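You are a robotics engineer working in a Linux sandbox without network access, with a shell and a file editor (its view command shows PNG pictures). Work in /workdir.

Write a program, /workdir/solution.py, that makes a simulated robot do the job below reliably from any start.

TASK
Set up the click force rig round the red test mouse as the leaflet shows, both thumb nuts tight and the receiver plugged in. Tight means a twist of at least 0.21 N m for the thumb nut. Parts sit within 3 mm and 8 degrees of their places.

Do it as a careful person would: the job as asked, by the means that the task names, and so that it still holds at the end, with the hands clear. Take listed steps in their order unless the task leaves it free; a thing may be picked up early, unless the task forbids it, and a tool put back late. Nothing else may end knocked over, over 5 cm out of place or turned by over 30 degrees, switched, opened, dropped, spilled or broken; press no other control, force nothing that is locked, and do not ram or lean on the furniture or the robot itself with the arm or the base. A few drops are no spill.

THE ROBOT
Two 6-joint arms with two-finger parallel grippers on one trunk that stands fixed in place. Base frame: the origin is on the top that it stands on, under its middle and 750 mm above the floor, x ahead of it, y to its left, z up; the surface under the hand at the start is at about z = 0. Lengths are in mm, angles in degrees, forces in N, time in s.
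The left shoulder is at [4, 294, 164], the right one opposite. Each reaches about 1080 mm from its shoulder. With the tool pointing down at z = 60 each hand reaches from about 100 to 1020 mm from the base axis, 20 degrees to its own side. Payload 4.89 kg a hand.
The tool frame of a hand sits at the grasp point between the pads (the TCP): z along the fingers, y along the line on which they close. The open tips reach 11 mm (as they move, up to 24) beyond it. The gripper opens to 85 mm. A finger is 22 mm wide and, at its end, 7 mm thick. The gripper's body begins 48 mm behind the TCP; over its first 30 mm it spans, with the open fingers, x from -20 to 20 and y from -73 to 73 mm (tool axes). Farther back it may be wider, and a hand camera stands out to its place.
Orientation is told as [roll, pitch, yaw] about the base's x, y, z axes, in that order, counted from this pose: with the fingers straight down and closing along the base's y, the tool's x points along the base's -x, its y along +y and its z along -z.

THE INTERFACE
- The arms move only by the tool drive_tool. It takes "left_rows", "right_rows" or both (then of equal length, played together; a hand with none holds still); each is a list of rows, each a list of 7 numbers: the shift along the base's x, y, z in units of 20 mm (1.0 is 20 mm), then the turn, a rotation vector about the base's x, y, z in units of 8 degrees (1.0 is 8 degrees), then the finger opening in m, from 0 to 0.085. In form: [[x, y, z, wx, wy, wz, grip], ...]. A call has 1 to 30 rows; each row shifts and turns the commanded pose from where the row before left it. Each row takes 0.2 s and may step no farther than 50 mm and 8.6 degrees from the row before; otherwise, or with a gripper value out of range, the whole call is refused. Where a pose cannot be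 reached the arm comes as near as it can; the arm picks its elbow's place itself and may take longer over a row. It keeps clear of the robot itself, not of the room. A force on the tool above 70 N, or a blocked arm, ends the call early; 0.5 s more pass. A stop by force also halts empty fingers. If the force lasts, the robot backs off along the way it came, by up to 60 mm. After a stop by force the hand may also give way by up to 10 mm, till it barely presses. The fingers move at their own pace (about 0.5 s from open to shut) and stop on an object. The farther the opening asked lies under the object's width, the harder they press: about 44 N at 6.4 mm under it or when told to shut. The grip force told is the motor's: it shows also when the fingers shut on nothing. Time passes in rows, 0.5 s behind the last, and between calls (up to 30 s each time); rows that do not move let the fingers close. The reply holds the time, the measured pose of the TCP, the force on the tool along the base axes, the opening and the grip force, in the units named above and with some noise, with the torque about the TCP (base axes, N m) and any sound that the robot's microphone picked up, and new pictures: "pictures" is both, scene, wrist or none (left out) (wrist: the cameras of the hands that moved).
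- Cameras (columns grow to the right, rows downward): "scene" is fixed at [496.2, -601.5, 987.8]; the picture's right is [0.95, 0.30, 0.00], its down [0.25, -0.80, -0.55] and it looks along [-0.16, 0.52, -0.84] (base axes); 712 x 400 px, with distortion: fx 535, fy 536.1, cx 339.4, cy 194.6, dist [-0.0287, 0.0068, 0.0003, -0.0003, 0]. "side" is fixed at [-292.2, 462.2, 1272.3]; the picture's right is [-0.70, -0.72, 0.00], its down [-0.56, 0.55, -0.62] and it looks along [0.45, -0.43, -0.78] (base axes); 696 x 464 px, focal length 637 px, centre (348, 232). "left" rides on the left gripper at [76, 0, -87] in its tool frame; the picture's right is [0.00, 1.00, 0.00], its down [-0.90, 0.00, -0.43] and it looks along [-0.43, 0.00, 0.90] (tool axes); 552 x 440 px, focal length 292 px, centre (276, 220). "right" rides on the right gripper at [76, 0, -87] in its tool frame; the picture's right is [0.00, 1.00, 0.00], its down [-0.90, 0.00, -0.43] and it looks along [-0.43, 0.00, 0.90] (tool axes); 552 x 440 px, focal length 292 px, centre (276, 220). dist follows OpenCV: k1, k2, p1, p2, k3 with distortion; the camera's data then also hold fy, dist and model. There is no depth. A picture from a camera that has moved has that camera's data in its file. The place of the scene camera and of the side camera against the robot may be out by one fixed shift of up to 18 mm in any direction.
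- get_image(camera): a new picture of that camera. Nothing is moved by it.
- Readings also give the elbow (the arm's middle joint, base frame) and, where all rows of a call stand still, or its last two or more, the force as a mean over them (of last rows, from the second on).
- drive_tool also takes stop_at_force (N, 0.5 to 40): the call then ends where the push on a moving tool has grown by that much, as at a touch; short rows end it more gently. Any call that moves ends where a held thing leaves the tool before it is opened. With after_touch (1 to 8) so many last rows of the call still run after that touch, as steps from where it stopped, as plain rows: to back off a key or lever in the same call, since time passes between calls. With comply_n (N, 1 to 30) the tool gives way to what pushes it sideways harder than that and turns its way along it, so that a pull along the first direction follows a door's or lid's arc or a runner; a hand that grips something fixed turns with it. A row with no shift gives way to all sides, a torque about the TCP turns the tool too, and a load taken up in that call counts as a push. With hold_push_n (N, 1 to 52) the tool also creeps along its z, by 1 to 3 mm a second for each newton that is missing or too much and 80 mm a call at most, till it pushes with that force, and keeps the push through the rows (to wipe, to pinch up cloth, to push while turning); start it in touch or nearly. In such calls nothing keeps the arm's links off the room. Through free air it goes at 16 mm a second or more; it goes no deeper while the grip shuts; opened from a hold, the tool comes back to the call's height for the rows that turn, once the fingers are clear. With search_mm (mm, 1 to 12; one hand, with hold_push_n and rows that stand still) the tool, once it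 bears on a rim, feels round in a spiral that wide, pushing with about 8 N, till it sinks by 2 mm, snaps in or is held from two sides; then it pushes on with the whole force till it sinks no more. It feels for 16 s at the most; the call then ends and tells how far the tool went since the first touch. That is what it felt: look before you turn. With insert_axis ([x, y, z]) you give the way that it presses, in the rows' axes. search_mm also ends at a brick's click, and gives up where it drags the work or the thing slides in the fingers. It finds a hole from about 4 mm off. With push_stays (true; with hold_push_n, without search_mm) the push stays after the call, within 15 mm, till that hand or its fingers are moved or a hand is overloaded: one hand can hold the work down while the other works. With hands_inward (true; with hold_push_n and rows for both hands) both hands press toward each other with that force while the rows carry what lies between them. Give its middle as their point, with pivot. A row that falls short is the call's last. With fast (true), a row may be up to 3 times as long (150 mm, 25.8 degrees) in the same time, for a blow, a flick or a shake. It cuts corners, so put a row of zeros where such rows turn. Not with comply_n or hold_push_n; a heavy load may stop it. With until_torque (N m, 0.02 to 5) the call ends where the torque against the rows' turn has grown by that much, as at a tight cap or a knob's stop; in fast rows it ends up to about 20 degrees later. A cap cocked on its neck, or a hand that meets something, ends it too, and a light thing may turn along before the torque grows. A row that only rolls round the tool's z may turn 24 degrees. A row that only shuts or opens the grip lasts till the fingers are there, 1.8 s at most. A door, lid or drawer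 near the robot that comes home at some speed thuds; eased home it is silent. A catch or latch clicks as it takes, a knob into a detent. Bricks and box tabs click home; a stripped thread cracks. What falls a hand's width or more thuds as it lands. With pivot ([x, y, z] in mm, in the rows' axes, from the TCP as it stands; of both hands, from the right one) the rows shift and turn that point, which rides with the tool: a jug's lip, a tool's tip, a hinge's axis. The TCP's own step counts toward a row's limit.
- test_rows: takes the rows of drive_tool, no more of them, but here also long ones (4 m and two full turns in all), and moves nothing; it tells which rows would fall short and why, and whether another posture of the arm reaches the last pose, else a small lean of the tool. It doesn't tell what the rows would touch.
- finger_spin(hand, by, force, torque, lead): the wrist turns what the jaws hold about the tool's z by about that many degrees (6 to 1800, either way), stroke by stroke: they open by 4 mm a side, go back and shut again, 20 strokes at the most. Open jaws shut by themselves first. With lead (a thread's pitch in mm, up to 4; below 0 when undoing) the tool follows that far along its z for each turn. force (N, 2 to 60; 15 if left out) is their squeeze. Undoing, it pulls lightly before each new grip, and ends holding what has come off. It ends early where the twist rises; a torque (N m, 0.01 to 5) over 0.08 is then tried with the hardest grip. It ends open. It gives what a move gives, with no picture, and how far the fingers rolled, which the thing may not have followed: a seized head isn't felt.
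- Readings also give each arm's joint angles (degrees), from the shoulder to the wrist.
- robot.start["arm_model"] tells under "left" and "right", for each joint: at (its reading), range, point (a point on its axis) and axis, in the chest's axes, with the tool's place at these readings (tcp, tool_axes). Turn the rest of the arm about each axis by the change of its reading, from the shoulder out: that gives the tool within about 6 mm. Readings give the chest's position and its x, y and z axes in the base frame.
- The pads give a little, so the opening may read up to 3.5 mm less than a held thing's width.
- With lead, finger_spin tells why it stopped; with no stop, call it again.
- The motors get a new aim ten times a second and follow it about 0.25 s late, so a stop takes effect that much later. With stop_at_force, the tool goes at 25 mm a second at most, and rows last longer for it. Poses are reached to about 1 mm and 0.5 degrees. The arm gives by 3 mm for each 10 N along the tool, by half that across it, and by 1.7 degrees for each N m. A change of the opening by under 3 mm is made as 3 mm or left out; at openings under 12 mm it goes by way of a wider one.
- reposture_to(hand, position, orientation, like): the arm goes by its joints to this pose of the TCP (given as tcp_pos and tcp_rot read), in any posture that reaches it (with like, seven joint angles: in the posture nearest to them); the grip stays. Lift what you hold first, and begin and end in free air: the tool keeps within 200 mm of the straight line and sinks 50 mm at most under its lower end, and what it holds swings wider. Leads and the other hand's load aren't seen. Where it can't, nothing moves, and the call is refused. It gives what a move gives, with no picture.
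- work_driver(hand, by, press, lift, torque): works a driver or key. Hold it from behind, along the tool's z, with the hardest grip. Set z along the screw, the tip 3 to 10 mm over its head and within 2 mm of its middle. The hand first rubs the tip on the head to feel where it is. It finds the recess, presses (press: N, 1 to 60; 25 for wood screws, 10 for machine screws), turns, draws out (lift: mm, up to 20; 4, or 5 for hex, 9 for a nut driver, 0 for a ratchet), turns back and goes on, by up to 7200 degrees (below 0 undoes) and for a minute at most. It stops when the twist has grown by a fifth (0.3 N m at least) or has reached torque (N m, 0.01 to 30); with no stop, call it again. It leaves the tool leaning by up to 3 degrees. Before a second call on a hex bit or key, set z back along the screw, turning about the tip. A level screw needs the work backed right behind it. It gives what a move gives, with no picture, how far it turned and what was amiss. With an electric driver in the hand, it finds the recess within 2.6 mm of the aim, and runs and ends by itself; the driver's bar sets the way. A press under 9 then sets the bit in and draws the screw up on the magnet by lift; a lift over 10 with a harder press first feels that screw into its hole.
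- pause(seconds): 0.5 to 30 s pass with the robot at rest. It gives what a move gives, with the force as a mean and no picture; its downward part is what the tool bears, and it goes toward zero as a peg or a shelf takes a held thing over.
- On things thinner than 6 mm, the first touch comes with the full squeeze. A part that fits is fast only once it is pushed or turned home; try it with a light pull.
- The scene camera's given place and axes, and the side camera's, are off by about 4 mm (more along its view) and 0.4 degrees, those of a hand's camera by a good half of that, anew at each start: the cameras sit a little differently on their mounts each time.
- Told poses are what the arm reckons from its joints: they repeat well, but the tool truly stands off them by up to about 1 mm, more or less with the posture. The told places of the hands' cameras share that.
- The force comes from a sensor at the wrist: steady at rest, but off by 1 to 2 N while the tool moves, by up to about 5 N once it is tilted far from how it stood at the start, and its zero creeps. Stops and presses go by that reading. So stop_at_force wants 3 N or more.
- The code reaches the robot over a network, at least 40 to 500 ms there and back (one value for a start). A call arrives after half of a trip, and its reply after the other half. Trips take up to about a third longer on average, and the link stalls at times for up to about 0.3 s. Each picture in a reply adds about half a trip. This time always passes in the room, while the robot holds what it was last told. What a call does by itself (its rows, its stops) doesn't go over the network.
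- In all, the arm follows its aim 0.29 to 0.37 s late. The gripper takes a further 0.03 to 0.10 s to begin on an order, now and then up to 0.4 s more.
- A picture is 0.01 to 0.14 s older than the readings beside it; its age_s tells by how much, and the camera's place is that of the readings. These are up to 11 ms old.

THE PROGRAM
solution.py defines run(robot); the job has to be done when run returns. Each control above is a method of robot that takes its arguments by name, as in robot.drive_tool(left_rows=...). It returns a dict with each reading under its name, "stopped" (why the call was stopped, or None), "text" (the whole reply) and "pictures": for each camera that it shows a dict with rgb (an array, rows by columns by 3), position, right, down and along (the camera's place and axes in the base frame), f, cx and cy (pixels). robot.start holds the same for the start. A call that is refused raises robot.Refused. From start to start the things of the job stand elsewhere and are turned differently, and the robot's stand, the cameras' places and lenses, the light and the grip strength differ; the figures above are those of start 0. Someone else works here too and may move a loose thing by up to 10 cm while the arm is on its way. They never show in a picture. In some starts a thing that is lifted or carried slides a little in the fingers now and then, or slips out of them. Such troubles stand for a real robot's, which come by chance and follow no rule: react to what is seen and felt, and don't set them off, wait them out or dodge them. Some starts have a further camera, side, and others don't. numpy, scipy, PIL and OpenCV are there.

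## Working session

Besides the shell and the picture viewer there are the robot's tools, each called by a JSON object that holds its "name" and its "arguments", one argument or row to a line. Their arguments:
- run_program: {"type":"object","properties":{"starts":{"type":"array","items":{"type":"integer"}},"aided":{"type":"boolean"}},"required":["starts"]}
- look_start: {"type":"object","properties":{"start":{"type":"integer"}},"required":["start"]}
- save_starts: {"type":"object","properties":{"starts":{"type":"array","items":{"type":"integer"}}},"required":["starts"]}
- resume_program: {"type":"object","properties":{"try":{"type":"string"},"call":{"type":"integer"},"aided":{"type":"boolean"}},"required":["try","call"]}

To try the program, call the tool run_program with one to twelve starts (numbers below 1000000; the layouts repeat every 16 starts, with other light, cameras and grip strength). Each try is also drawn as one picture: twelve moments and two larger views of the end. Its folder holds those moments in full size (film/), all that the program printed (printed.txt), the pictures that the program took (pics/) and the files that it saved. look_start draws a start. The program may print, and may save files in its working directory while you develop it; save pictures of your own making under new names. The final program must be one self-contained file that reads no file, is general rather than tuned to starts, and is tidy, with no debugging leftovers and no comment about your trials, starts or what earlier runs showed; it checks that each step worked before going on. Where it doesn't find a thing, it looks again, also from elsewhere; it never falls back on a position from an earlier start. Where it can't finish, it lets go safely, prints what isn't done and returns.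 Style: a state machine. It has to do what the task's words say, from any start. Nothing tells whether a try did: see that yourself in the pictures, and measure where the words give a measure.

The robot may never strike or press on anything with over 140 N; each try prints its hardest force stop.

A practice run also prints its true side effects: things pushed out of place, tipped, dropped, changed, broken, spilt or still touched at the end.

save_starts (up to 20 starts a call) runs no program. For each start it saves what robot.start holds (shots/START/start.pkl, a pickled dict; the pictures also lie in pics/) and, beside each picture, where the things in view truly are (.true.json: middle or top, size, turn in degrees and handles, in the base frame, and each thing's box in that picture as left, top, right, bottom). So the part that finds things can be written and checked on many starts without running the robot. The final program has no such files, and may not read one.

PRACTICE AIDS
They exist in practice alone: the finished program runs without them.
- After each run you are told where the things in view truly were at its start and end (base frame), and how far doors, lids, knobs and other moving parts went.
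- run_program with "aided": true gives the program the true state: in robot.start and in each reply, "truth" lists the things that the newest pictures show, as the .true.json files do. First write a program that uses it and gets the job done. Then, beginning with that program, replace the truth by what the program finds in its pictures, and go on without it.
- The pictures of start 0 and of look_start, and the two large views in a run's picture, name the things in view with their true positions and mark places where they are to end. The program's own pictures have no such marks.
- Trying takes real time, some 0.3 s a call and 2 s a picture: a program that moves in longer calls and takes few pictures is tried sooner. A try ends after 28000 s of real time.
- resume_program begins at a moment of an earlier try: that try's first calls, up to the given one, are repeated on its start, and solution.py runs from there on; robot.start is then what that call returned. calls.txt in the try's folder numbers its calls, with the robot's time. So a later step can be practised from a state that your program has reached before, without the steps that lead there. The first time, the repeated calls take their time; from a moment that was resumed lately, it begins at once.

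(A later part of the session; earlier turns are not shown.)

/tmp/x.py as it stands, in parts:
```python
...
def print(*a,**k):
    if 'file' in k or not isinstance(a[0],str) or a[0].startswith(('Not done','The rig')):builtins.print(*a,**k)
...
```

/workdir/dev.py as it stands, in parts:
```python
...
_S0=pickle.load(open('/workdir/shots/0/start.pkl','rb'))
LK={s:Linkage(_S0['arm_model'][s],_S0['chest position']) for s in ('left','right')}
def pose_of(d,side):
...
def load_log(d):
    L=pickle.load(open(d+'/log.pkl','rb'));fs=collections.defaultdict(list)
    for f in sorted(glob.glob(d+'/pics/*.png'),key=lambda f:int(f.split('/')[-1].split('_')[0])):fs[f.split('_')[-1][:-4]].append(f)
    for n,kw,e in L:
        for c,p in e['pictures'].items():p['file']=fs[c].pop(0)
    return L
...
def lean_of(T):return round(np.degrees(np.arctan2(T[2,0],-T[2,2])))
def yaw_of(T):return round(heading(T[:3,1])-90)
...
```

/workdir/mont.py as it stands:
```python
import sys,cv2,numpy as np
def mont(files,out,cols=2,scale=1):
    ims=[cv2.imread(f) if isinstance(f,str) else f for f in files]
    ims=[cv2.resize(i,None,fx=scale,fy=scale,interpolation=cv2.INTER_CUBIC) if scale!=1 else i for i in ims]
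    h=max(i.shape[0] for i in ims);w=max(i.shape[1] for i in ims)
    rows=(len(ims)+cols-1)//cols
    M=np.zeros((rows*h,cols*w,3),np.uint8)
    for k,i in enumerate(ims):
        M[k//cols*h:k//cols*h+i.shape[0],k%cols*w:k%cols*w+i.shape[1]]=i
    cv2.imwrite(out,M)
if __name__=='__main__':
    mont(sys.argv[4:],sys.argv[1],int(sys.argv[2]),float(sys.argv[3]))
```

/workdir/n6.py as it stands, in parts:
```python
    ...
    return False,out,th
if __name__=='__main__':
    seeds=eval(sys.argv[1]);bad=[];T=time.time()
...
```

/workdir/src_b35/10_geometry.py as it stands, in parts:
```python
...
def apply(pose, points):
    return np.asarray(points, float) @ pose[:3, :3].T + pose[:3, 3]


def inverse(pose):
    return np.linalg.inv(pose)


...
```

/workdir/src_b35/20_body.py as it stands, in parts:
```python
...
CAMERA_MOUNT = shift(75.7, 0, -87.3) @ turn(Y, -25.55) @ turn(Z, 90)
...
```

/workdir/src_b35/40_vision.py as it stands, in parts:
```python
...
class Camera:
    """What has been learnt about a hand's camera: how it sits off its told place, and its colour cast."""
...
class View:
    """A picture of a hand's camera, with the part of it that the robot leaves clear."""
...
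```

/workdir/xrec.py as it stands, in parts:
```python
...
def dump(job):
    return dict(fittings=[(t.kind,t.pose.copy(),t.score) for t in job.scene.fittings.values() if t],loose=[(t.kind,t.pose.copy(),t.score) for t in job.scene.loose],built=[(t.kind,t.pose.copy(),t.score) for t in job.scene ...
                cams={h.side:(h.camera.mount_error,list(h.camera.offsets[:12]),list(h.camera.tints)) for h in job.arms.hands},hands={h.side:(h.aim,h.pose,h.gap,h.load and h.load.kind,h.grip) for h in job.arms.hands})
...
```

{"name": "run_program", "arguments": {
  "starts": [1600,1601,1602,1603,1604,1605,1606,1607,1608,1609,1610,1611],
  "aided": false
}}

```text
start 1600: the program ran to its end; ended at 1460 s after 692 calls; force stops 0; side effects: none; picture: runs/036_start1600/film.png
truly, at the start (base frame, mm): locating pin middle [358.0, 187.0, 14.0], turned -51.0 degrees; locating pin middle [360.0, 269.0, 14.0], turned 97.0 degrees; locating pin middle [357.0, 119.0, 14.0], turned -136.0 degrees; locating pin middle [231.0, -180.0, 14.0], turned -77.0 degrees; red test mouse middle [416.0, 35.0, 16.0], turned -90.0 degrees; guide bridge middle [409.0, -414.0, 6.0], turned -148.0 degrees; spacer middle [108.0, 45.0, 20.0], turned 165.0 degrees; guide bush middle [342.0, 316.0, 10.0], turned -45.0 degrees; plunger middle [135.0, -60.0, 8.0], turned 147.0 degrees; ring weight middle [169.0, -155.0, 9.0], turned 152.0 degrees; spacer middle [202.0, 45.0, 20.0], turned 65.0 degrees; guide bush middle [233.0, -100.0, 10.0], turned -131.0 degrees; plunger middle [360.0, -282.0, 8.0], turned 119.0 degrees; ring weight middle [283.0, -317.0, 9.0], turned -82.0 degrees; red receiver middle [260.0, -238.0, 26.0], turned -89.0 degrees; thumb nut middle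 [244.0, -46.0, 8.0], turned 11.0 degrees
truly, at the end (base frame, mm): locating pin middle [312.0, -102.0, 19.0], turned -51.0 degrees; locating pin middle [402.0, -157.0, 19.0], turned 52.0 degrees; locating pin middle [401.0, -103.0, 19.0], turned -151.0 degrees; locating pin middle [312.0, -158.0, 19.0], turned -137.0 degrees; red test mouse middle [357.0, -130.0, 30.0], turned -90.0 degrees; guide bridge middle [384.0, -130.0, 60.0], turned -90.0 degrees; spacer middle [385.0, -52.0, 34.0], turned 163.0 degrees; guide bush middle [385.0, -115.0, 65.0], turned -50.0 degrees; plunger middle [385.0, -114.0, 74.0], turned 36.0 degrees; ring weight middle [386.0, -114.0, 93.0], turned 157.0 degrees; spacer middle [385.0, -208.0, 34.0], turned 63.0 degrees; guide bush middle [385.0, -145.0, 66.0], turned -157.0 degrees; plunger middle [385.0, -146.0, 75.0], turned 141.0 degrees; ring weight middle [386.0, -147.0, 93.0], turned -113.0 degrees; red receiver middle [322.0, -208.0, 38.0], turned -90.0 degrees; thumb nut middle [385.0, -208.0, 73.0], turned -9.0 degrees
The rig is set up.

start 1601: the program ran to its end; ended at 2237 s after 1181 calls; force stops 0; side effects: none; picture: runs/036_start1601/film.png
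truly, at the start (base frame, mm): locating pin middle [542.0, 189.0, 14.0], turned 64.0 degrees; locating pin middle [487.0, 369.0, 14.0], turned 83.0 degrees; locating pin middle [348.0, 163.0, 14.0], turned -44.0 degrees; locating pin middle [481.0, 8.0, 14.0], turned -85.0 degrees; red test mouse middle [401.0, 69.0, 16.0], turned -68.0 degrees; guide bridge middle [167.0, -419.0, 6.0], turned -70.0 degrees; spacer middle [599.0, 223.0, 20.0], turned 47.0 degrees; guide bush middle [323.0, 331.0, 10.0], turned 91.0 degrees; plunger middle [191.0, 231.0, 8.0], turned -74.0 degrees; ring weight middle [285.0, -414.0, 9.0], turned -106.0 degrees; spacer middle [289.0, 285.0, 20.0], turned -98.0 degrees; guide bush middle [227.0, -22.0, 10.0], turned 123.0 degrees; plunger middle [157.0, -41.0, 8.0], turned -177.0 degrees; ring weight middle [185.0, -221.0, 9.0], turned -4.0 degrees; red receiver middle [292.0, -229.0, 26.0], turned -72.0 degrees; thumb nut middle [386.0, -314.0, 8.0], turned 83.0 degrees
truly, at the end (base frame, mm): locating pin middle [313.0, -52.0, 19.0], turned -55.0 degrees; locating pin middle [312.0, -108.0, 19.0], turned -22.0 degrees; locating pin middle [402.0, -107.0, 19.0], turned -107.0 degrees; locating pin middle [402.0, -54.0, 19.0], turned -92.0 degrees; red test mouse middle [358.0, -80.0, 30.0], turned -92.0 degrees; guide bridge middle [384.0, -80.0, 60.0], turned -90.0 degrees; guide bush middle [385.0, -96.0, 65.0], turned -158.0 degrees; plunger middle [386.0, -96.0, 75.0], turned 162.0 degrees; ring weight middle [386.0, -97.0, 93.0], turned 157.0 degrees; spacer middle [385.0, -2.0, 34.0], turned -98.0 degrees; guide bush middle [385.0, -64.0, 65.0], turned 113.0 degrees; plunger middle [385.0, -64.0, 74.0], turned 105.0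 degrees; ring weight middle [385.0, -64.0, 93.0], turned 111.0 degrees; red receiver middle [322.0, -158.0, 38.0], turned -90.0 degrees; thumb nut middle [385.0, -2.0, 73.0], turned 55.0 degrees; thumb nut middle [385.0, -158.0, 73.0], turned -160.0 degrees
bridge: the part is no longer where it was seen
plunger 2: the bush 2 does not show in its place
plunger 2: the bush 2 does not show in its place
The rig is set up.

start 1602: the program ran to its end; ended at 1540 s after 705 calls; force stops 0; side effects: none; picture: runs/036_start1602/film.png
truly, at the start (base frame, mm): locating pin middle [49.0, 215.0, 14.0], turned -43.0 degrees; locating pin middle [398.0, 358.0, 14.0], turned -57.0 degrees; locating pin middle [323.0, 255.0, 14.0], turned 157.0 degrees; red test mouse middle [412.0, 187.0, 16.0], turned 2.0 degrees; guide bridge middle [506.0, -399.0, 6.0], turned 67.0 degrees; spacer middle [427.0, -1.0, 20.0], turned -135.0 degrees; guide bush middle [218.0, 107.0, 10.0], turned 19.0 degrees; plunger middle [157.0, 62.0, 8.0], turned -164.0 degrees; ring weight middle [320.0, -201.0, 9.0], turned 108.0 degrees; spacer middle [307.0, 93.0, 20.0], turned -117.0 degrees; guide bush middle [235.0, 361.0, 10.0], turned -173.0 degrees; plunger middle [523.0, 277.0, 8.0], turned -66.0 degrees; ring weight middle [145.0, -9.0, 9.0], turned 11.0 degrees; red receiver middle [193.0, -165.0, 26.0], turned -74.0 degrees; thumb nut middle [184.0, -339.0, 8.0], turned -76.0 degrees; thumb nut middle [54.0, -111.0, 8.0], turned 37.0 degrees
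truly, at the end (base frame, mm): locating pin middle [262.0, -58.0, 19.0], turned -43.0 degrees; locating pin middle [351.0, -3.0, 19.0], turned -72.0 degrees; locating pin middle [263.0, -2.0, 19.0], turned -65.0 degrees; locating pin middle [352.0, -56.0, 19.0], turned 111.0 degrees; red test mouse middle [308.0, -30.0, 30.0], turned -90.0 degrees; guide bridge middle [335.0, -30.0, 60.0], turned 90.0 degrees; spacer middle [335.0, 48.0, 34.0], turned -135.0 degrees; guide bush middle [335.0, -45.0, 65.0], turned -1.0 degrees; plunger middle [335.0, -13.0, 74.0], turned 112.0 degrees; ring weight middle [334.0, -13.0, 93.0], turned 53.0 degrees; spacer middle [335.0, -108.0, 34.0], turned -115.0 degrees; guide bush middle [335.0, -14.0, 65.0], turned -157.0 degrees; plunger middle [335.0, -45.0, 75.0], turned -169.0 degrees; ring weight middle [335.0, -45.0, 93.0], turned 142.0 degrees; red receiver middle [272.0, -108.0, 38.0], turned -90.0 degrees; thumb nut middle [335.0, -108.0, 73.0], turned -113.0 degrees
The rig is set up.

start 1603: the program ran to its end; ended at 1217 s after 540 calls; force stops 0; side effects: none; picture: runs/036_start1603/film.png
truly, at the start (base frame, mm): locating pin middle [441.0, 105.0, 14.0], turned -110.0 degrees; locating pin middle [423.0, 312.0, 14.0], turned 7.0 degrees; locating pin middle [141.0, 76.0, 14.0], turned -21.0 degrees; locating pin middle [131.0, 213.0, 14.0], turned 89.0 degrees; red test mouse middle [363.0, 68.0, 16.0], turned 82.0 degrees; guide bridge middle [424.0, -276.0, 6.0], turned -79.0 degrees; spacer middle [145.0, 167.0, 20.0], turned -1.0 degrees; guide bush middle [158.0, 249.0, 10.0], turned 37.0 degrees; plunger middle [70.0, 151.0, 8.0], turned 32.0 degrees; ring weight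 middle [254.0, -424.0, 9.0], turned 77.0 degrees; spacer middle [378.0, 158.0, 20.0], turned -152.0 degrees; guide bush middle [268.0, 337.0, 10.0], turned 81.0 degrees; plunger middle [167.0, -146.0, 8.0], turned -53.0 degrees; ring weight middle [362.0, -314.0, 9.0], turned -75.0 degrees; red receiver middle [278.0, -293.0, 26.0], turned -73.0 degrees; thumb nut middle [507.0, -312.0, 8.0], turned 109.0 degrees
truly, at the end (base frame, mm): locating pin middle [352.0, -53.0, 19.0], turned -13.0 degrees; locating pin middle [262.0, -108.0, 19.0], turned 111.0 degrees; red test mouse middle [307.0, -80.0, 30.0], turned -90.0 degrees; guide bridge middle [335.0, -80.0, 60.0], turned -90.0 degrees; spacer middle [336.0, -2.0, 34.0], turned -10.0 degrees; guide bush middle [158.0, 249.0, 10.0], turned 37.0 degrees; plunger middle [70.0, 151.0, 8.0], turned 32.0 degrees; ring weight middle [254.0, -424.0, 9.0], turned 77.0 degrees; spacer middle [335.0, -157.0, 34.0], turned -141.0 degrees; guide bush middle [268.0, 337.0, 10.0], turned 81.0 degrees; plunger middle [167.0, -146.0, 8.0], turned -53.0 degrees; ring weight middle [362.0, -314.0, 9.0], turned -75.0 degrees; red receiver middle [272.0, -158.0, 38.0], turned -90.0 degrees; thumb nut middle [335.0, -2.0, 73.0], turned 86.0 degrees; thumb nut middle [147.0, -339.0, 8.0], turned 69.0 degrees; white battery cover middle [360.0, -595.0, 15.0], turned -85.0 degrees
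thumb nut 2: the fingers did not close on the part
thumb nut 2: the part does not come up
thumb nut 2: the left arm stopped on its way: out of reach
thumb nut 2: the part does not come up
thumb nut 2: the part does not come up
thumb nut 2: the part does not come up
thumb nut 2: the part does not come up
thumb nut 2: the part does not come up
thumb nut 2: the part does not come up
thumb nut 2: the part does not come up
thumb nut 2: the part does not come up
thumb nut 2: the part does not come up
thumb nut 2: the part does not come up
thumb nut 2: the left arm stopped on its way: out of reach
Not done: thumb nut 2, bush 1, bush 2, plunger 1, plunger 2, weight 1, weight 2

start 1604: the program ran to its end; ended at 1437 s after 694 calls; force stops 0; side effects: none; picture: runs/036_start1604/film.png
truly, at the start (base frame, mm): locating pin middle [152.0, -21.0, 14.0], turned 67.0 degrees; locating pin middle [480.0, 52.0, 14.0], turned -12.0 degrees; locating pin middle [381.0, 160.0, 14.0], turned 86.0 degrees; locating pin middle [472.0, -115.0, 14.0], turned -132.0 degrees; red test mouse middle [564.0, 242.0, 16.0], turned 88.0 degrees; guide bridge middle [472.0, -268.0, 6.0], turned 91.0 degrees; spacer middle [147.0, 275.0, 20.0], turned 139.0 degrees; guide bush middle [169.0, 66.0, 10.0], turned -162.0 degrees; plunger middle [437.0, 122.0, 8.0], turned -80.0 degrees; ring weight middle [575.0, -382.0, 9.0], turned -80.0 degrees; spacer middle [402.0, 200.0, 20.0], turned 118.0 degrees; guide bush middle [207.0, -85.0, 10.0], turned 180.0 degrees; plunger middle [337.0, 326.0, 8.0], turned 100.0 degrees; ring weight middle [357.0, -402.0, 9.0], turned 141.0 degrees; red receiver middle [340.0, -246.0, 26.0], turned -65.0 degrees; thumb nut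 middle [202.0, -139.0, 8.0], turned 77.0 degrees
truly, at the end (base frame, mm): locating pin middle [312.0, -108.0, 19.0], turned 68.0 degrees; locating pin middle [312.0, -52.0, 19.0], turned -2.0 degrees; locating pin middle [402.0, -54.0, 19.0], turned 36.0 degrees; locating pin middle [402.0, -107.0, 19.0], turned -136.0 degrees; red test mouse middle [357.0, -81.0, 30.0], turned -91.0 degrees; guide bridge middle [384.0, -80.0, 60.0], turned 90.0 degrees; spacer middle [385.0, -158.0, 34.0], turned 139.0 degrees; guide bush middle [385.0, -65.0, 65.0], turned -158.0 degrees; plunger middle [386.0, -64.0, 74.0], turned 54.0 degrees; ring weight middle [385.0, -96.0, 93.0], turned 55.0 degrees; spacer middle [385.0, -2.0, 34.0], turned 112.0 degrees; guide bush middle [385.0, -95.0, 65.0], turned 134.0 degrees; plunger middle [385.0, -96.0, 75.0], turned 155.0 degrees; ring weight middle [386.0, -64.0, 92.0], turned -28.0 degrees; red receiver middle [322.0, -158.0, 38.0], turned -90.0 degrees; thumb nut middle [385.0, -2.0, 73.0], turned 54.0 degrees
plunger 2: the part does not come up
weight 1: something is in the way on the bench
The rig is set up.

start 1605: the program ran to its end; ended at 2030 s after 861 calls; force stops 0; side effects: none; picture: runs/036_start1605/film.png
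truly, at the start (base frame, mm): locating pin middle [459.0, 211.0, 14.0], turned -10.0 degrees; locating pin middle [353.0, 72.0, 14.0], turned 105.0 degrees; locating pin middle [253.0, -25.0, 14.0], turned -175.0 degrees; locating pin middle [191.0, -2.0, 14.0], turned 80.0 degrees; red test mouse middle [425.0, 117.0, 16.0], turned -155.0 degrees; guide bridge middle [442.0, -374.0, 6.0], turned -146.0 degrees; spacer middle [399.0, 273.0, 20.0], turned 37.0 degrees; guide bush middle [400.0, 209.0, 10.0], turned -55.0 degrees; plunger middle [365.0, 346.0, 8.0], turned 49.0 degrees; spacer middle [112.0, 44.0, 20.0], turned 170.0 degrees; guide bush middle [205.0, 136.0, 10.0], turned -2.0 degrees; plunger middle [248.0, -137.0, 8.0], turned 55.0 degrees; ring weight middle [288.0, -311.0, 9.0], turned -147.0 degrees; red receiver middle [206.0, -219.0, 26.0], turned -95.0 degrees; thumb nut middle [427.0, -261.0, 8.0], turned 117.0 degrees; thumb nut middle [330.0, -239.0, 8.0], turned 175.0 degrees
truly, at the end (base frame, mm): locating pin middle [402.0, -53.0, 19.0], turned -24.0 degrees; locating pin middle [312.0, -108.0, 19.0], turned 46.0 degrees; locating pin middle [312.0, -52.0, 19.0], turned -175.0 degrees; locating pin middle [402.0, -106.0, 19.0], turned 50.0 degrees; red test mouse middle [356.0, -79.0, 30.0], turned -90.0 degrees; guide bridge middle [384.0, -80.0, 60.0], turned -90.0 degrees; spacer middle [385.0, -2.0, 34.0], turned 36.0 degrees; guide bush middle [385.0, -95.0, 65.0], turned 0.0 degrees; plunger middle [385.0, -64.0, 74.0], turned 37.0 degrees; ring weight middle [385.0, -64.0, 93.0], turned 112.0 degrees; spacer middle [385.0, -158.0, 34.0], turned 170.0 degrees; guide bush middle [385.0, -65.0, 65.0], turned -5.0 degrees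; plunger middle [385.0, -95.0, 74.0], turned 175.0 degrees; ring weight middle [385.0, -96.0, 93.0], turned 52.0 degrees; red receiver middle [322.0, -158.0, 38.0], turned -90.0 degrees; thumb nut middle [385.0, -158.0, 73.0], turned 95.0 degrees
bush 2: the part is no longer where it was seen
weight 1: the plunger 1 does not show in its place
weight 1: the plunger 1 does not show in its place
weight 2: the left arm stopped on its way: stopped in row 7 (left hand): the held thing left the tool; the commanded pose is now the measured one
weight 2: the plunger 2 does not show in its place
weight 2: the plunger 2 does not show in its place
weight 2: the left arm stopped on its way: stopped in row 8 (left hand): the held thing left the tool; the commanded pose is now the measured one
The rig is set up.

start 1606: the program ran to its end; ended at 2593 s after 1486 calls; force stops 0; side effects: none; picture: runs/036_start1606/film.png
truly, at the start (base frame, mm): locating pin middle [190.0, 158.0, 14.0], turned -31.0 degrees; locating pin middle [49.0, 61.0, 14.0], turned -22.0 degrees; locating pin middle [43.0, 123.0, 14.0], turned 29.0 degrees; locating pin middle [390.0, 90.0, 14.0], turned 106.0 degrees; red test mouse middle [224.0, 452.0, 16.0], turned -127.0 degrees; guide bridge middle [354.0, -259.0, 6.0], turned -70.0 degrees; spacer middle [500.0, 266.0, 20.0], turned 178.0 degrees; guide bush middle [333.0, 208.0, 10.0], turned 139.0 degrees; plunger middle [127.0, 86.0, 8.0], turned -91.0 degrees; ring weight middle [-1.0, -75.0, 9.0], turned 112.0 degrees; spacer middle [368.0, 406.0, 20.0], turned 67.0 degrees; guide bush middle [155.0, 13.0, 10.0], turned 10.0 degrees; plunger middle [330.0, 299.0, 8.0], turned 169.0 degrees; ring weight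 middle [154.0, -102.0, 9.0], turned 155.0 degrees; red receiver middle [236.0, -214.0, 26.0], turned -61.0 degrees; thumb nut middle [79.0, -302.0, 8.0], turned -22.0 degrees
truly, at the end (base frame, mm): locating pin middle [212.0, 48.0, 19.0], turned -31.0 degrees; locating pin middle [213.0, -8.0, 19.0], turned 30.0 degrees; red test mouse middle [256.0, 21.0, 30.0], turned -89.0 degrees; guide bridge middle [284.0, 20.0, 60.0], turned -90.0 degrees; spacer middle [285.0, 98.0, 34.0], turned 174.0 degrees; guide bush middle [285.0, 5.0, 65.0], turned 114.0 degrees; plunger middle [285.0, 36.0, 74.0], turned 129.0 degrees; ring weight middle [318.0, 222.0, 9.0], turned -157.0 degrees; spacer middle [285.0, -58.0, 34.0], turned 66.0 degrees; guide bush middle [285.0, 36.0, 65.0], turned 158.0 degrees; plunger middle [285.0, 4.0, 74.0], turned 137.0 degrees; ring weight middle [344.0, -180.0, 9.0], turned 103.0 degrees; red receiver middle [222.0, -58.0, 38.0], turned -90.0 degrees; thumb nut middle [285.0, -58.0, 73.0], turned -48.0 degrees; thumb nut middle [285.0, 98.0, 73.0], turned 76.0 degrees; white button shell middle [311.0, -585.0, 15.0], turned -85.0 degrees
bridge: the part does not come up
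weight 2: the part has slid in the fingers
weight 2: the plunger 2 does not show in its place
weight 2: the plunger 2 does not show in its place
weight 1: the part does not go in
weight 1: the part does not come up
Not done: plunger 1, plunger 2, weight 1, weight 2

start 1607: the program ran to its end; ended at 1834 s after 932 calls; force stops 0; side effects: none; picture: runs/036_start1607/film.png
truly, at the start (base frame, mm): locating pin middle [191.0, 141.0, 14.0], turned -21.0 degrees; locating pin middle [218.0, 60.0, 14.0], turned 124.0 degrees; locating pin middle [479.0, -84.0, 14.0], turned -115.0 degrees; locating pin middle [101.0, 147.0, 14.0], turned -4.0 degrees; red test mouse middle [227.0, 344.0, 16.0], turned -120.0 degrees; guide bridge middle [566.0, -427.0, 6.0], turned 90.0 degrees; spacer middle [405.0, 108.0, 20.0], turned -14.0 degrees; guide bush middle [310.0, 44.0, 10.0], turned 53.0 degrees; plunger middle [392.0, 55.0, 8.0], turned -77.0 degrees; ring weight middle [254.0, -278.0, 9.0], turned -72.0 degrees; spacer middle [479.0, 106.0, 20.0], turned 84.0 degrees; guide bush middle [225.0, 11.0, 10.0], turned -126.0 degrees; plunger middle [120.0, 10.0, 8.0], turned 77.0 degrees; ring weight middle [422.0, -272.0, 9.0], turned -136.0 degrees; red receiver middle [244.0, -126.0, 26.0], turned -120.0 degrees; thumb nut middle [106.0, -275.0, 8.0], turned 65.0 degrees
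truly, at the end (base frame, mm): locating pin middle [312.0, -52.0, 19.0], turned -22.0 degrees; locating pin middle [402.0, -107.0, 19.0], turned 75.0 degrees; locating pin middle [401.0, -54.0, 19.0], turned -130.0 degrees; locating pin middle [312.0, -108.0, 19.0], turned -4.0 degrees; red test mouse middle [357.0, -81.0, 30.0], turned -90.0 degrees; guide bridge middle [385.0, -80.0, 60.0], turned 90.0 degrees; spacer middle [385.0, -2.0, 34.0], turned -14.0 degrees; guide bush middle [385.0, -96.0, 65.0], turned -157.0 degrees; plunger middle [385.0, -64.0, 74.0], turned 114.0 degrees; ring weight middle [385.0, -64.0, 93.0], turned 110.0 degrees; spacer middle [385.0, -158.0, 34.0], turned 84.0 degrees; guide bush middle [385.0, -64.0, 65.0], turned -113.0 degrees; plunger middle [386.0, -96.0, 74.0], turned 155.0 degrees; ring weight middle [386.0, -96.0, 93.0], turned 166.0 degrees; red receiver middle [322.0, -158.0, 38.0], turned -90.0 degrees; thumb nut middle [385.0, -158.0, 73.0], turned 44.0 degrees
locating pin 2: the left arm stopped on its way: stopped in row 9 (left hand): the held thing left the tool; the commanded pose is now the measured one
thumb nut 2: the fingers did not close on the part
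The rig is set up.

start 1608: the program ran to its end; ended at 1437 s after 613 calls; force stops 0; side effects: none; picture: runs/036_start1608/film.png
truly, at the start (base frame, mm): locating pin middle [173.0, 186.0, 14.0], turned 22.0 degrees; locating pin middle [371.0, 408.0, 14.0], turned 55.0 degrees; locating pin middle [388.0, 262.0, 14.0], turned 6.0 degrees; locating pin middle [216.0, 384.0, 14.0], turned -83.0 degrees; red test mouse middle [506.0, 401.0, 16.0], turned 98.0 degrees; guide bridge middle [518.0, -213.0, 6.0], turned 143.0 degrees; spacer middle [438.0, 518.0, 20.0], turned 114.0 degrees; guide bush middle [202.0, 485.0, 10.0], turned -57.0 degrees; plunger middle [463.0, 249.0, 8.0], turned -66.0 degrees; ring weight middle [269.0, 69.0, 9.0], turned -71.0 degrees; spacer middle [232.0, 152.0, 20.0], turned -14.0 degrees; guide bush middle [225.0, 224.0, 10.0], turned -125.0 degrees; plunger middle [452.0, 124.0, 8.0], turned 2.0 degrees; ring weight middle [347.0, -69.0, 9.0], turned -16.0 degrees; red receiver middle [251.0, -93.0, 26.0], turned -91.0 degrees; thumb nut middle [128.0, -253.0, 8.0], turned -82.0 degrees
truly, at the end (base frame, mm): locating pin middle [313.0, 148.0, 19.0], turned 22.0 degrees; locating pin middle [402.0, 146.0, 19.0], turned 41.0 degrees; locating pin middle [402.0, 94.0, 19.0], turned -39.0 degrees; locating pin middle [313.0, 92.0, 19.0], turned -172.0 degrees; red test mouse middle [358.0, 121.0, 30.0], turned -90.0 degrees; guide bridge middle [384.0, 120.0, 60.0], turned 90.0 degrees; spacer middle [385.0, 199.0, 34.0], turned 113.0 degrees; guide bush middle [385.0, 135.0, 65.0], turned -58.0 degrees; plunger middle [386.0, 104.0, 74.0], turned 158.0 degrees; ring weight middle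 [386.0, 104.0, 93.0], turned 6.0 degrees; spacer middle [385.0, 42.0, 34.0], turned -14.0 degrees; guide bush middle [385.0, 104.0, 65.0], turned -157.0 degrees; plunger middle [385.0, 135.0, 74.0], turned 96.0 degrees; ring weight middle [386.0, 135.0, 93.0], turned -106.0 degrees; red receiver middle [322.0, 42.0, 38.0], turned -90.0 degrees; thumb nut middle [385.0, 42.0, 73.0], turned -90.0 degrees
The rig is set up.

start 1609: the program ran to its end; ended at 1651 s after 731 calls; force stops 0; side effects: none; picture: runs/036_start1609/film.png
truly, at the start (base frame, mm): locating pin middle [86.0, 126.0, 14.0], turned 5.0 degrees; locating pin middle [401.0, 315.0, 14.0], turned -11.0 degrees; locating pin middle [177.0, 95.0, 14.0], turned -54.0 degrees; locating pin middle [343.0, 299.0, 14.0], turned -33.0 degrees; red test mouse middle [363.0, 221.0, 16.0], turned -179.0 degrees; guide bridge middle [269.0, -298.0, 6.0], turned 15.0 degrees; spacer middle [283.0, 156.0, 20.0], turned -167.0 degrees; guide bush middle [226.0, 425.0, 10.0], turned -10.0 degrees; plunger middle [195.0, 51.0, 8.0], turned -69.0 degrees; ring weight middle [418.0, -3.0, 9.0], turned 86.0 degrees; spacer middle [267.0, 426.0, 20.0], turned 100.0 degrees; guide bush middle [13.0, 207.0, 10.0], turned -106.0 degrees; plunger middle [175.0, -46.0, 8.0], turned 77.0 degrees; ring weight middle [416.0, -232.0, 9.0], turned -97.0 degrees; red receiver middle [343.0, -138.0, 26.0], turned -83.0 degrees; thumb nut middle [209.0, -124.0, 8.0], turned -113.0 degrees
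truly, at the end (base frame, mm): locating pin middle [262.0, -7.0, 19.0], turned 5.0 degrees; locating pin middle [351.0, 47.0, 19.0], turned -25.0 degrees; locating pin middle [262.0, 48.0, 19.0], turned -53.0 degrees; locating pin middle [352.0, -6.0, 19.0], turned -48.0 degrees; red test mouse middle [307.0, 20.0, 30.0], turned -90.0 degrees; guide bridge middle [334.0, 20.0, 60.0], turned -90.0 degrees; spacer middle [334.0, 98.0, 34.0], turned -158.0 degrees; guide bush middle [335.0, 36.0, 65.0], turned -22.0 degrees; plunger middle [335.0, 37.0, 74.0], turned 84.0 degrees; ring weight middle [336.0, 4.0, 93.0], turned 159.0 degrees; spacer middle [336.0, -58.0, 34.0], turned 90.0 degrees; guide bush middle [335.0, 5.0, 65.0], turned -158.0 degrees; plunger middle [336.0, 4.0, 75.0], turned 159.0 degrees; ring weight middle [335.0, 37.0, 93.0], turned -23.0 degrees; red receiver middle [272.0, -58.0, 38.0], turned -90.0 degrees; thumb nut middle [335.0, -58.0, 73.0], turned -134.0 degrees
plunger 2: the part does not come up
The rig is set up.

start 1610: the program ran to its end; ended at 1514 s after 648 calls; force stops 0; side effects: none; picture: runs/036_start1610/film.png
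truly, at the start (base frame, mm): locating pin middle [278.0, 329.0, 14.0], turned 101.0 degrees; locating pin middle [404.0, 111.0, 14.0], turned -102.0 degrees; locating pin middle [335.0, 352.0, 14.0], turned 99.0 degrees; locating pin middle [342.0, 106.0, 14.0], turned -165.0 degrees; red test mouse middle [160.0, -101.0, 16.0], turned 54.0 degrees; guide bridge middle [442.0, -371.0, 6.0], turned -77.0 degrees; spacer middle [444.0, 271.0, 20.0], turned -163.0 degrees; guide bush middle [171.0, 306.0, 10.0], turned 96.0 degrees; plunger middle [110.0, 138.0, 8.0], turned 3.0 degrees; ring weight middle [349.0, -323.0, 9.0], turned -161.0 degrees; spacer middle [206.0, 127.0, 20.0], turned 110.0 degrees; guide bush middle [229.0, -48.0, 10.0], turned -110.0 degrees; plunger middle [181.0, 20.0, 8.0], turned 25.0 degrees; ring weight middle [359.0, -433.0, 9.0], turned -112.0 degrees; red receiver middle [340.0, -250.0, 26.0], turned -68.0 degrees; thumb nut middle [595.0, -291.0, 8.0], turned -13.0 degrees
truly, at the end (base frame, mm): locating pin middle [402.0, -3.0, 19.0], turned 101.0 degrees; locating pin middle [312.0, -2.0, 19.0], turned -102.0 degrees; locating pin middle [402.0, -56.0, 19.0], turned 99.0 degrees; locating pin middle [312.0, -58.0, 19.0], turned -165.0 degrees; red test mouse middle [357.0, -30.0, 30.0], turned -90.0 degrees; guide bridge middle [385.0, -30.0, 60.0], turned 90.0 degrees; spacer middle [385.0, 48.0, 34.0], turned -160.0 degrees; guide bush middle [385.0, -15.0, 65.0], turned 94.0 degrees; plunger middle [385.0, -15.0, 74.0], turned 70.0 degrees; ring weight middle [385.0, -47.0, 93.0], turned -57.0 degrees; spacer middle [385.0, -108.0, 34.0], turned 112.0 degrees; guide bush middle [385.0, -45.0, 65.0], turned 121.0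 degrees; plunger middle [385.0, -46.0, 74.0], turned 159.0 degrees; ring weight middle [385.0, -15.0, 93.0], turned -8.0 degrees; red receiver middle [322.0, -108.0, 38.0], turned -90.0 degrees; thumb nut middle [385.0, -108.0, 73.0], turned -38.0 degrees
thumb nut 2: the fingers did not close on the part
The rig is set up.

start 1611: the program ran to its end; ended at 1538 s after 618 calls; force stops 0; side effects: none; picture: runs/036_start1611/film.png
truly, at the start (base frame, mm): locating pin middle [446.0, 403.0, 14.0], turned 94.0 degrees; locating pin middle [403.0, 300.0, 14.0], turned 141.0 degrees; locating pin middle [207.0, -196.0, 14.0], turned 140.0 degrees; locating pin middle [321.0, 198.0, 14.0], turned -47.0 degrees; red test mouse middle [129.0, 12.0, 16.0], turned -129.0 degrees; guide bridge middle [352.0, -187.0, 6.0], turned 174.0 degrees; spacer middle [321.0, 324.0, 20.0], turned 2.0 degrees; guide bush middle [217.0, 411.0, 10.0], turned 107.0 degrees; plunger middle [135.0, -125.0, 8.0], turned 73.0 degrees; ring weight middle [97.0, -69.0, 9.0], turned 174.0 degrees; spacer middle [264.0, 94.0, 20.0], turned -42.0 degrees; guide bush middle [101.0, 171.0, 10.0], turned 118.0 degrees; plunger middle [204.0, -95.0, 8.0], turned 143.0 degrees; ring weight middle [389.0, -319.0, 9.0], turned 67.0 degrees; red receiver middle [289.0, -258.0, 26.0], turned -74.0 degrees; thumb nut middle [355.0, -475.0, 8.0], turned -37.0 degrees
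truly, at the end (base frame, mm): locating pin middle [352.0, -56.0, 19.0], turned 49.0 degrees; locating pin middle [262.0, -58.0, 19.0], turned 139.0 degrees; locating pin middle [262.0, -2.0, 19.0], turned -47.0 degrees; red test mouse middle [308.0, -30.0, 30.0], turned -90.0 degrees; guide bridge middle [334.0, -30.0, 60.0], turned -90.0 degrees; spacer middle [335.0, 49.0, 34.0], turned 1.0 degrees; guide bush middle [335.0, -45.0, 65.0], turned -161.0 degrees; plunger middle [336.0, -46.0, 75.0], turned 142.0 degrees; ring weight middle [336.0, -45.0, 93.0], turned -49.0 degrees; spacer middle [335.0, -108.0, 34.0], turned -56.0 degrees; guide bush middle [335.0, -14.0, 65.0], turned -160.0 degrees; plunger middle [335.0, -13.0, 74.0], turned 52.0 degrees; ring weight middle [335.0, -13.0, 93.0], turned 127.0 degrees; red receiver middle [272.0, -108.0, 38.0], turned -90.0 degrees; thumb nut middle [335.0, -108.0, 73.0], turned -65.0 degrees; thumb nut middle [335.0, 48.0, 73.0], turned -55.0 degrees
plunger 2: the part does not go in
The rig is set up.
```

```bash
cd /workdir && ls runs/036_start1603 && ls runs/036_start1603/pics | sed -n '1,4p;$p' && wc -l runs/036_start1603/calls.txt && sed -n '300,400p' runs/036_start1603/calls.txt | cut -c1-150
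```

```text
calls.txt
film
film.png
pics
printed.txt
solution.py
000_left.json
000_left.png
000_right.json
000_right.png
587_left.png
540 runs/036_start1603/calls.txt
300 602.1 s drive_tool
301 604.5 s drive_tool
302 604.7 s get_image
303 606.2 s drive_tool
304 609.4 s drive_tool
305 610.8 s drive_tool
306 610.9 s get_image
307 614.1 s drive_tool
308 617.8 s drive_tool
309 618.9 s drive_tool
310 619.0 s get_image
311 620.3 s drive_tool
312 620.4 s get_image
313 621.6 s drive_tool
314 622.7 s drive_tool
315 623.7 s drive_tool
316 626.5 s drive_tool
317 631.9 s drive_tool
318 634.0 s drive_tool
319 635.4 s drive_tool
320 637.3 s drive_tool
321 638.3 s drive_tool
322 638.5 s get_image
323 639.8 s drive_tool
324 639.9 s get_image
325 642.7 s drive_tool
326 642.8 s get_image
327 645.5 s drive_tool
328 646.5 s drive_tool
329 649.7 s drive_tool
330 651.1 s drive_tool
331 651.3 s get_image
332 654.5 s drive_tool
333 657.7 s drive_tool
334 658.7 s drive_tool
335 658.9 s get_image
336 660.2 s drive_tool
337 660.3 s get_image
338 661.8 s drive_tool
339 662.8 s drive_tool
340 663.8 s drive_tool
341 666.8 s drive_tool
342 668.6 s drive_tool
343 673.6 s drive_tool
344 675.3 s drive_tool
345 676.7 s drive_tool
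346 678.5 s drive_tool
347 679.5 s drive_tool
348 679.7 s get_image
349 681.0 s drive_tool
350 681.1 s get_image
351 684.5 s drive_tool
352 684.7 s get_image
353 686.2 s drive_tool
354 687.2 s drive_tool
355 690.4 s drive_tool
356 691.8 s drive_tool
357 691.9 s get_image
358 695.2 s drive_tool
359 698.4 s drive_tool
360 699.5 s drive_tool
361 699.6 s get_image
362 700.9 s drive_tool
363 701.1 s get_image
364 702.5 s drive_tool
365 703.5 s drive_tool
366 704.5 s drive_tool
367 707.0 s drive_tool
368 711.2 s drive_tool
369 776.3 s finger_spin
370 838.2 s finger_spin
371 873.3 s finger_spin
372 874.5 s drive_tool
373 876.3 s drive_tool
374 877.3 s drive_tool
375 877.4 s get_image
376 878.7 s drive_tool
377 878.9 s get_image
378 882.5 s drive_tool
379 889.3 s drive_tool
380 891.3 s drive_tool
381 891.4 s get_image
382 893.4 s drive_tool
383 894.4 s drive_tool
384 895.4 s drive_tool
385 898.6 s drive_tool
386 900.1 s drive_tool
387 902.3 s pause
388 903.7 s drive_tool
389 906.9 s drive_tool
390 907.1 s get_image
391 916.2 s drive_tool
392 916.4 s get_image
393 921.0 s drive_tool
394 922.1 s drive_tool
395 925.3 s drive_tool
396 926.7 s drive_tool
397 926.9 s get_image
398 928.4 s drive_tool
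399 930.6 s pause
400 931.6 s drive_tool
```

View /workdir/runs/036_start1603/film.png

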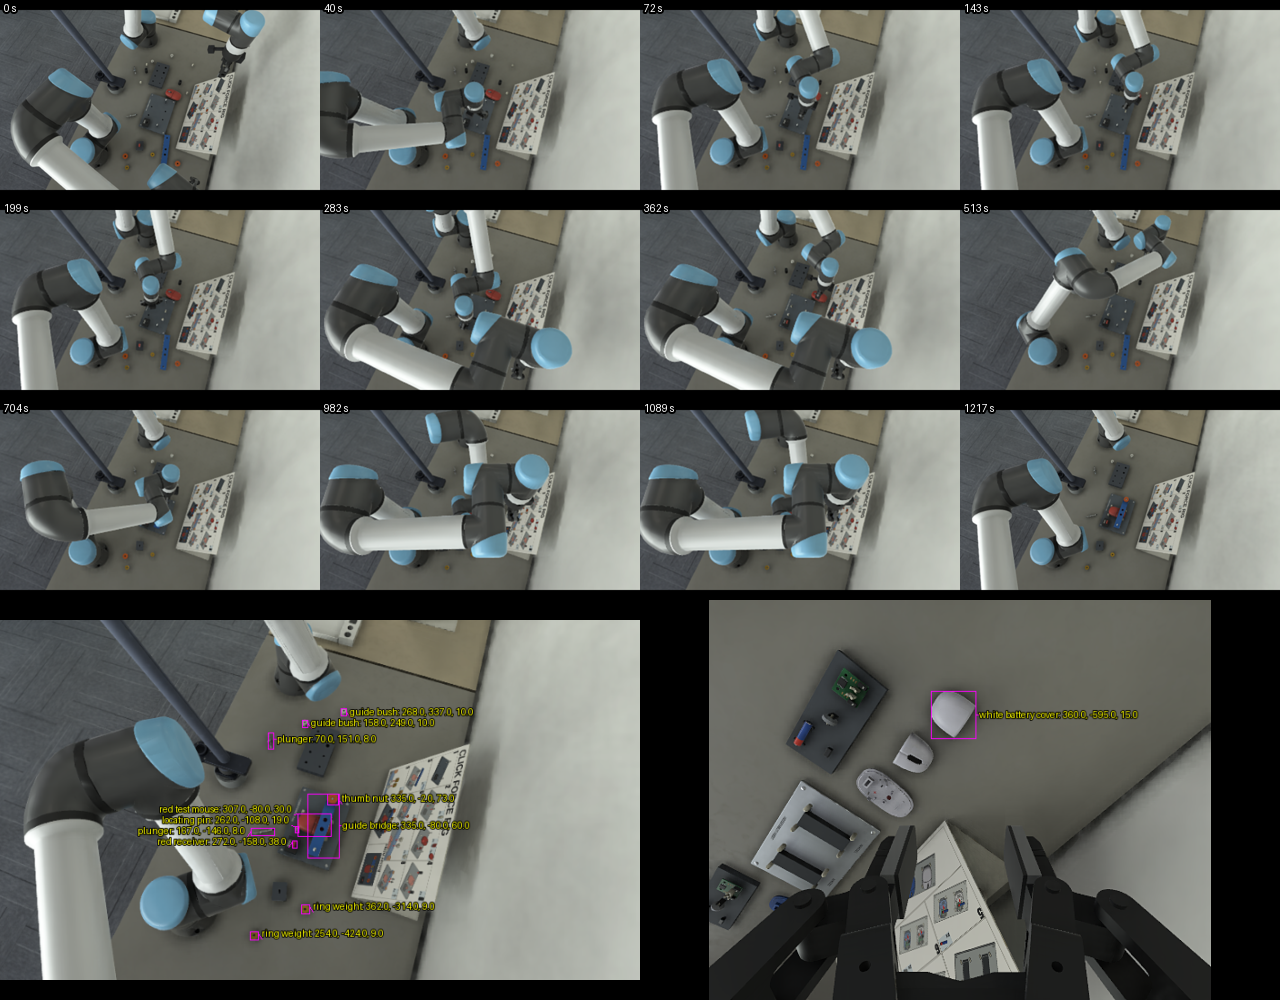

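```bash
cd /workdir && export OMP_NUM_THREADS=1 && cat runs/036_start1603/pics/587_left.json | tr -d ' \n' | cut -c1-500; echo; cat > u1.py <<'EOF'
from dev import *
def pics_of(d):
    d='/workdir/runs/'+d;calls=[l.split() for l in open(d+'/calls.txt')];im=[(int(c[0]),float(c[1])) for c in calls if c[-1]=='get_image']
    fs=sorted([f for f in glob.glob(d+'/pics/*.png') if not f.split('/')[-1].startswith('000')],key=lambda f:int(f.split('/')[-1].split('_')[0]));out=[]
    assert len(fs)==len(im),(len(fs),len(im))
    for (n,t),f in zip(im,fs):
        j=json.load(open(f[:-3]+'json'));C=np.eye(4);C[:3,:3]=np.c_[j['right'],j['down'],j['along']];C[:3,3]=j['position']
        out.append(dict(n=n,t=t,file=f,j=j,side=f.split('_')[-1][:-4],tool=C@inverse(CAMERA_MOUNT),C=C))
    return out
def plist(P,a,b):
    print(' | '.join('%d%s %d,%d,%d y%d l%d'%(p['n'],p['side'][0],*p['tool'][:3,3].round(),yaw_of(p['tool']),lean_of(p['tool'])) for p in P if a<=p['n']<=b))
def pview(p,gap=40):
    v=View(dict(p['j'],rgb=cv2.imread(p['file'])[:,:,::-1].copy()),Camera(),p['tool'][:3,3],gap);v.side=p['side'];return v
def pcrop(p,c=None,r=60,size=260):
    im=cv2.imread(p['file']);j=p['j']
    if c is None:im=cv2.resize(im[:,56:496],(size,size),interpolation=cv2.INTER_AREA)
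    else:
        q=apply(inverse(p['C']),c);u=q[:2]/q[2]*j['f']+(j['cx'],j['cy']);s=size/(2*r*j['f']/q[2])
        im=cv2.warpAffine(im,np.array([[s,0,size/2-s*u[0]],[0,s,size/2-s*u[1]]]),(size,size),flags=cv2.INTER_CUBIC)
    im=np.ascontiguousarray((255*(im[::-1,::-1]/255.)**.75).astype(np.uint8));cv2.putText(im,str(p['n']),(3,14),0,.45,(0,255,255));return im
def sheet(ims,name,cols=5):
    ims=list(ims);ims+=[ims[0]*0]*(-len(ims)%cols);cv2.imwrite('/workdir/v/'+name+'.png',np.vstack([np.hstack(ims[i:i+cols]) for i in range(0,len(ims),cols)]))
if __name__=='__main__':plist(pics_of(sys.argv[1]),int(sys.argv[2]),int(sys.argv[3]))
EOF
python u1.py 036_start1603 375 540
```

```text
{"position":[157.9,-327.4,155.4],"right":[-0.7094,0.7048,-0.0019],"down":[0.6644,0.6678,-0.3355],"along":[-0.2353,-0.2392,-0.9421],"f":291.5,"cx":276.0,"cy":220.0,"age_s":0.116}

375r 346,-28,152 y20 l1 | 377r 327,25,152 y20 l1 | 381l 221,-370,82 y-121 l0 | 390l 223,-373,86 y-120 l0 | 392l 151,-333,84 y45 l45 | 397l 152,-334,26 y45 l45 | 403l 151,-334,39 y45 l45 | 408l 151,-334,96 y45 l45 | 410l 151,-331,84 y45 l45 | 414l 151,-330,26 y45 l45 | 420l 151,-331,99 y45 l45 | 422l 152,-332,84 y45 l45 | 426l 151,-332,26 y45 l45 | 432l 151,-332,99 y45 l45 | 434l 152,-331,84 y45 l45 | 439l 150,-331,27 y45 l45 | 445l 150,-331,98 y45 l45 | 447l 151,-331,84 y45 l45 | 453l 150,-331,27 y45 l45 | 459l 150,-331,98 y45 l45 | 461l 151,-331,84 y45 l45 | 466l 151,-331,27 y45 l45 | 472l 151,-331,99 y45 l45 | 474l 151,-331,84 y45 l45 | 478l 151,-331,27 y45 l45 | 484l 151,-332,98 y45 l45 | 486l 151,-332,84 y45 l45 | 492l 150,-332,27 y45 l45 | 498l 150,-331,98 y45 l45 | 500l 152,-332,83 y45 l45 | 504l 151,-331,26 y45 l45 | 510l 151,-331,99 y45 l45 | 512l 152,-333,84 y45 l45 | 516l 151,-332,26 y45 l45 | 522l 152,-332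,99 y45 l45 | 524l 152,-334,83 y45 l45 | 529l 152,-333,27 y45 l45 | 535l 152,-334,40 y45 l45
```

```bash
cd /workdir && cat src/*.py | grep -v '# DEV$' > solution.py && cat >> solution.py <<'EOF'

def run(robot):
    import pickle
    r=robot.pause(seconds=0.5);print(r['text']);pickle.dump({k:v for k,v in r.items() if k!='pictures'},open('r.pkl','wb'))
    rows=[[0,0,.29,0,0,0,.0205]]*10
    print(robot.test_rows(left_rows=rows)['text'])
    r=robot.drive_tool(left_rows=rows,stop_at_force=25,pictures='both');print('\n'.join(l for l in r['text'].split('\n') if not l.startswith(('right_','chest'))))
EOF
```

```text
(no output)
```

{"name": "resume_program", "arguments": {
  "try": "036_start1603",
  "call": 414,
  "aided": true
}}

```text
start 1603: the program ran to its end; ended at 963 s after 3 calls; force stops 0; side effects: wr nut is still touched; picture: runs/037_start1603/film.png
truly, at the start (base frame, mm): locating pin middle [441.0, 105.0, 14.0], turned -110.0 degrees; locating pin middle [423.0, 312.0, 14.0], turned 7.0 degrees; locating pin middle [141.0, 76.0, 14.0], turned -21.0 degrees; locating pin middle [131.0, 213.0, 14.0], turned 89.0 degrees; red test mouse middle [363.0, 68.0, 16.0], turned 82.0 degrees; guide bridge middle [424.0, -276.0, 6.0], turned -79.0 degrees; spacer middle [145.0, 167.0, 20.0], turned -1.0 degrees; guide bush middle [158.0, 249.0, 10.0], turned 37.0 degrees; plunger middle [70.0, 151.0, 8.0], turned 32.0 degrees; ring weight middle [254.0, -424.0, 9.0], turned 77.0 degrees; spacer middle [378.0, 158.0, 20.0], turned -152.0 degrees; guide bush middle [268.0, 337.0, 10.0], turned 81.0 degrees; plunger middle [167.0, -146.0, 8.0], turned -53.0 degrees; ring weight middle [362.0, -314.0, 9.0], turned -75.0 degrees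; red receiver middle [278.0, -293.0, 26.0], turned -73.0 degrees; thumb nut middle [507.0, -312.0, 8.0], turned 109.0 degrees
truly, at the end (base frame, mm): locating pin middle [352.0, -106.0, 19.0], turned -141.0 degrees; locating pin middle [352.0, -53.0, 19.0], turned -13.0 degrees; locating pin middle [262.0, -108.0, 19.0], turned 111.0 degrees; red test mouse middle [307.0, -80.0, 30.0], turned -90.0 degrees; guide bridge middle [335.0, -80.0, 60.0], turned -90.0 degrees; spacer middle [336.0, -2.0, 34.0], turned -10.0 degrees; guide bush middle [158.0, 249.0, 10.0], turned 37.0 degrees; plunger middle [70.0, 151.0, 8.0], turned 32.0 degrees; ring weight middle [254.0, -424.0, 9.0], turned 77.0 degrees; spacer middle [335.0, -157.0, 34.0], turned -141.0 degrees; guide bush middle [268.0, 337.0, 10.0], turned 81.0 degrees; plunger middle [167.0, -146.0, 8.0], turned -53.0 degrees; ring weight middle [362.0, -314.0, 9.0], turned -75.0 degrees; red receiver middle [272.0, -158.0, 38.0], turned -90.0 degrees; thumb nut middle [335.0, -2.0, 73.0], turned 86.0 degrees; thumb nut middle [144.0, -337.0, 23.0], turned 54.0 degrees
clock: 961.0
left_tcp_pos: [150.8, -330.3, 26.5]
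left_tcp_rot: [0.1, 45.0, 45.3]
left_force: [-1.3, -0.3, 1.8]
left_mean force: [-1.27, -0.28, 2.02]
left_torque: [0.18, -0.27, 0.09]
left_finger_gap: 29.4
left_finger_force: 24.6
left_joint angles: [59.8, 44.2, 0.0, 94.9, 153.6, 46.9, 110.8]
left_elbow: [203.1, 160.0, 469.0]
right_tcp_pos: [446.8, -136.9, 420.4]
right_tcp_rot: [-0.2, 0.2, 20.0]
right_force: [-0.8, -0.8, 1.0]
right_mean force: [-0.84, -0.66, 0.92]
right_torque: [0.12, -0.08, -0.01]
right_finger_gap: 44.0
right_finger_force: 0.0
right_joint angles: [20.1, -3.2, 0.0, 82.3, 78.9, 90.2, 0.1]
right_elbow: [35.1, -422.0, 587.9]
chest position: [-0.0, 0.0, 164.0]
chest axes: [[1.0, 0.0, 0.0], [0.0, 1.0, 0.0], [0.0, 0.0, 1.0]]
left hand would fall short: row 4, 5, 6, 7, 8, 9, 10 (row 4: the arm would meet the robot's body; short by 6.0 mm and 0.0 degrees; another posture of the arm reaches the last pose)
clock: 962.8
left_tcp_pos: [150.6, -330.3, 41.7]
left_tcp_rot: [0.1, 45.0, 45.3]
left_force: [-1.1, -0.1, 1.7]
left_torque: [0.15, -0.24, 0.06]
left_finger_gap: 29.4
left_finger_force: 24.4
left_joint angles: [59.8, 42.6, 0.0, 94.8, 152.0, 46.9, 110.8]
left_elbow: [199.1, 168.1, 477.0]
left hand out of reach, approached as far as the arm can: row 4 (row 4: the arm would meet the robot's body; short by 6.0 mm and 0.0 degrees)
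left joints allow a turn about the tool's z of: [20.0, 0.0]
```

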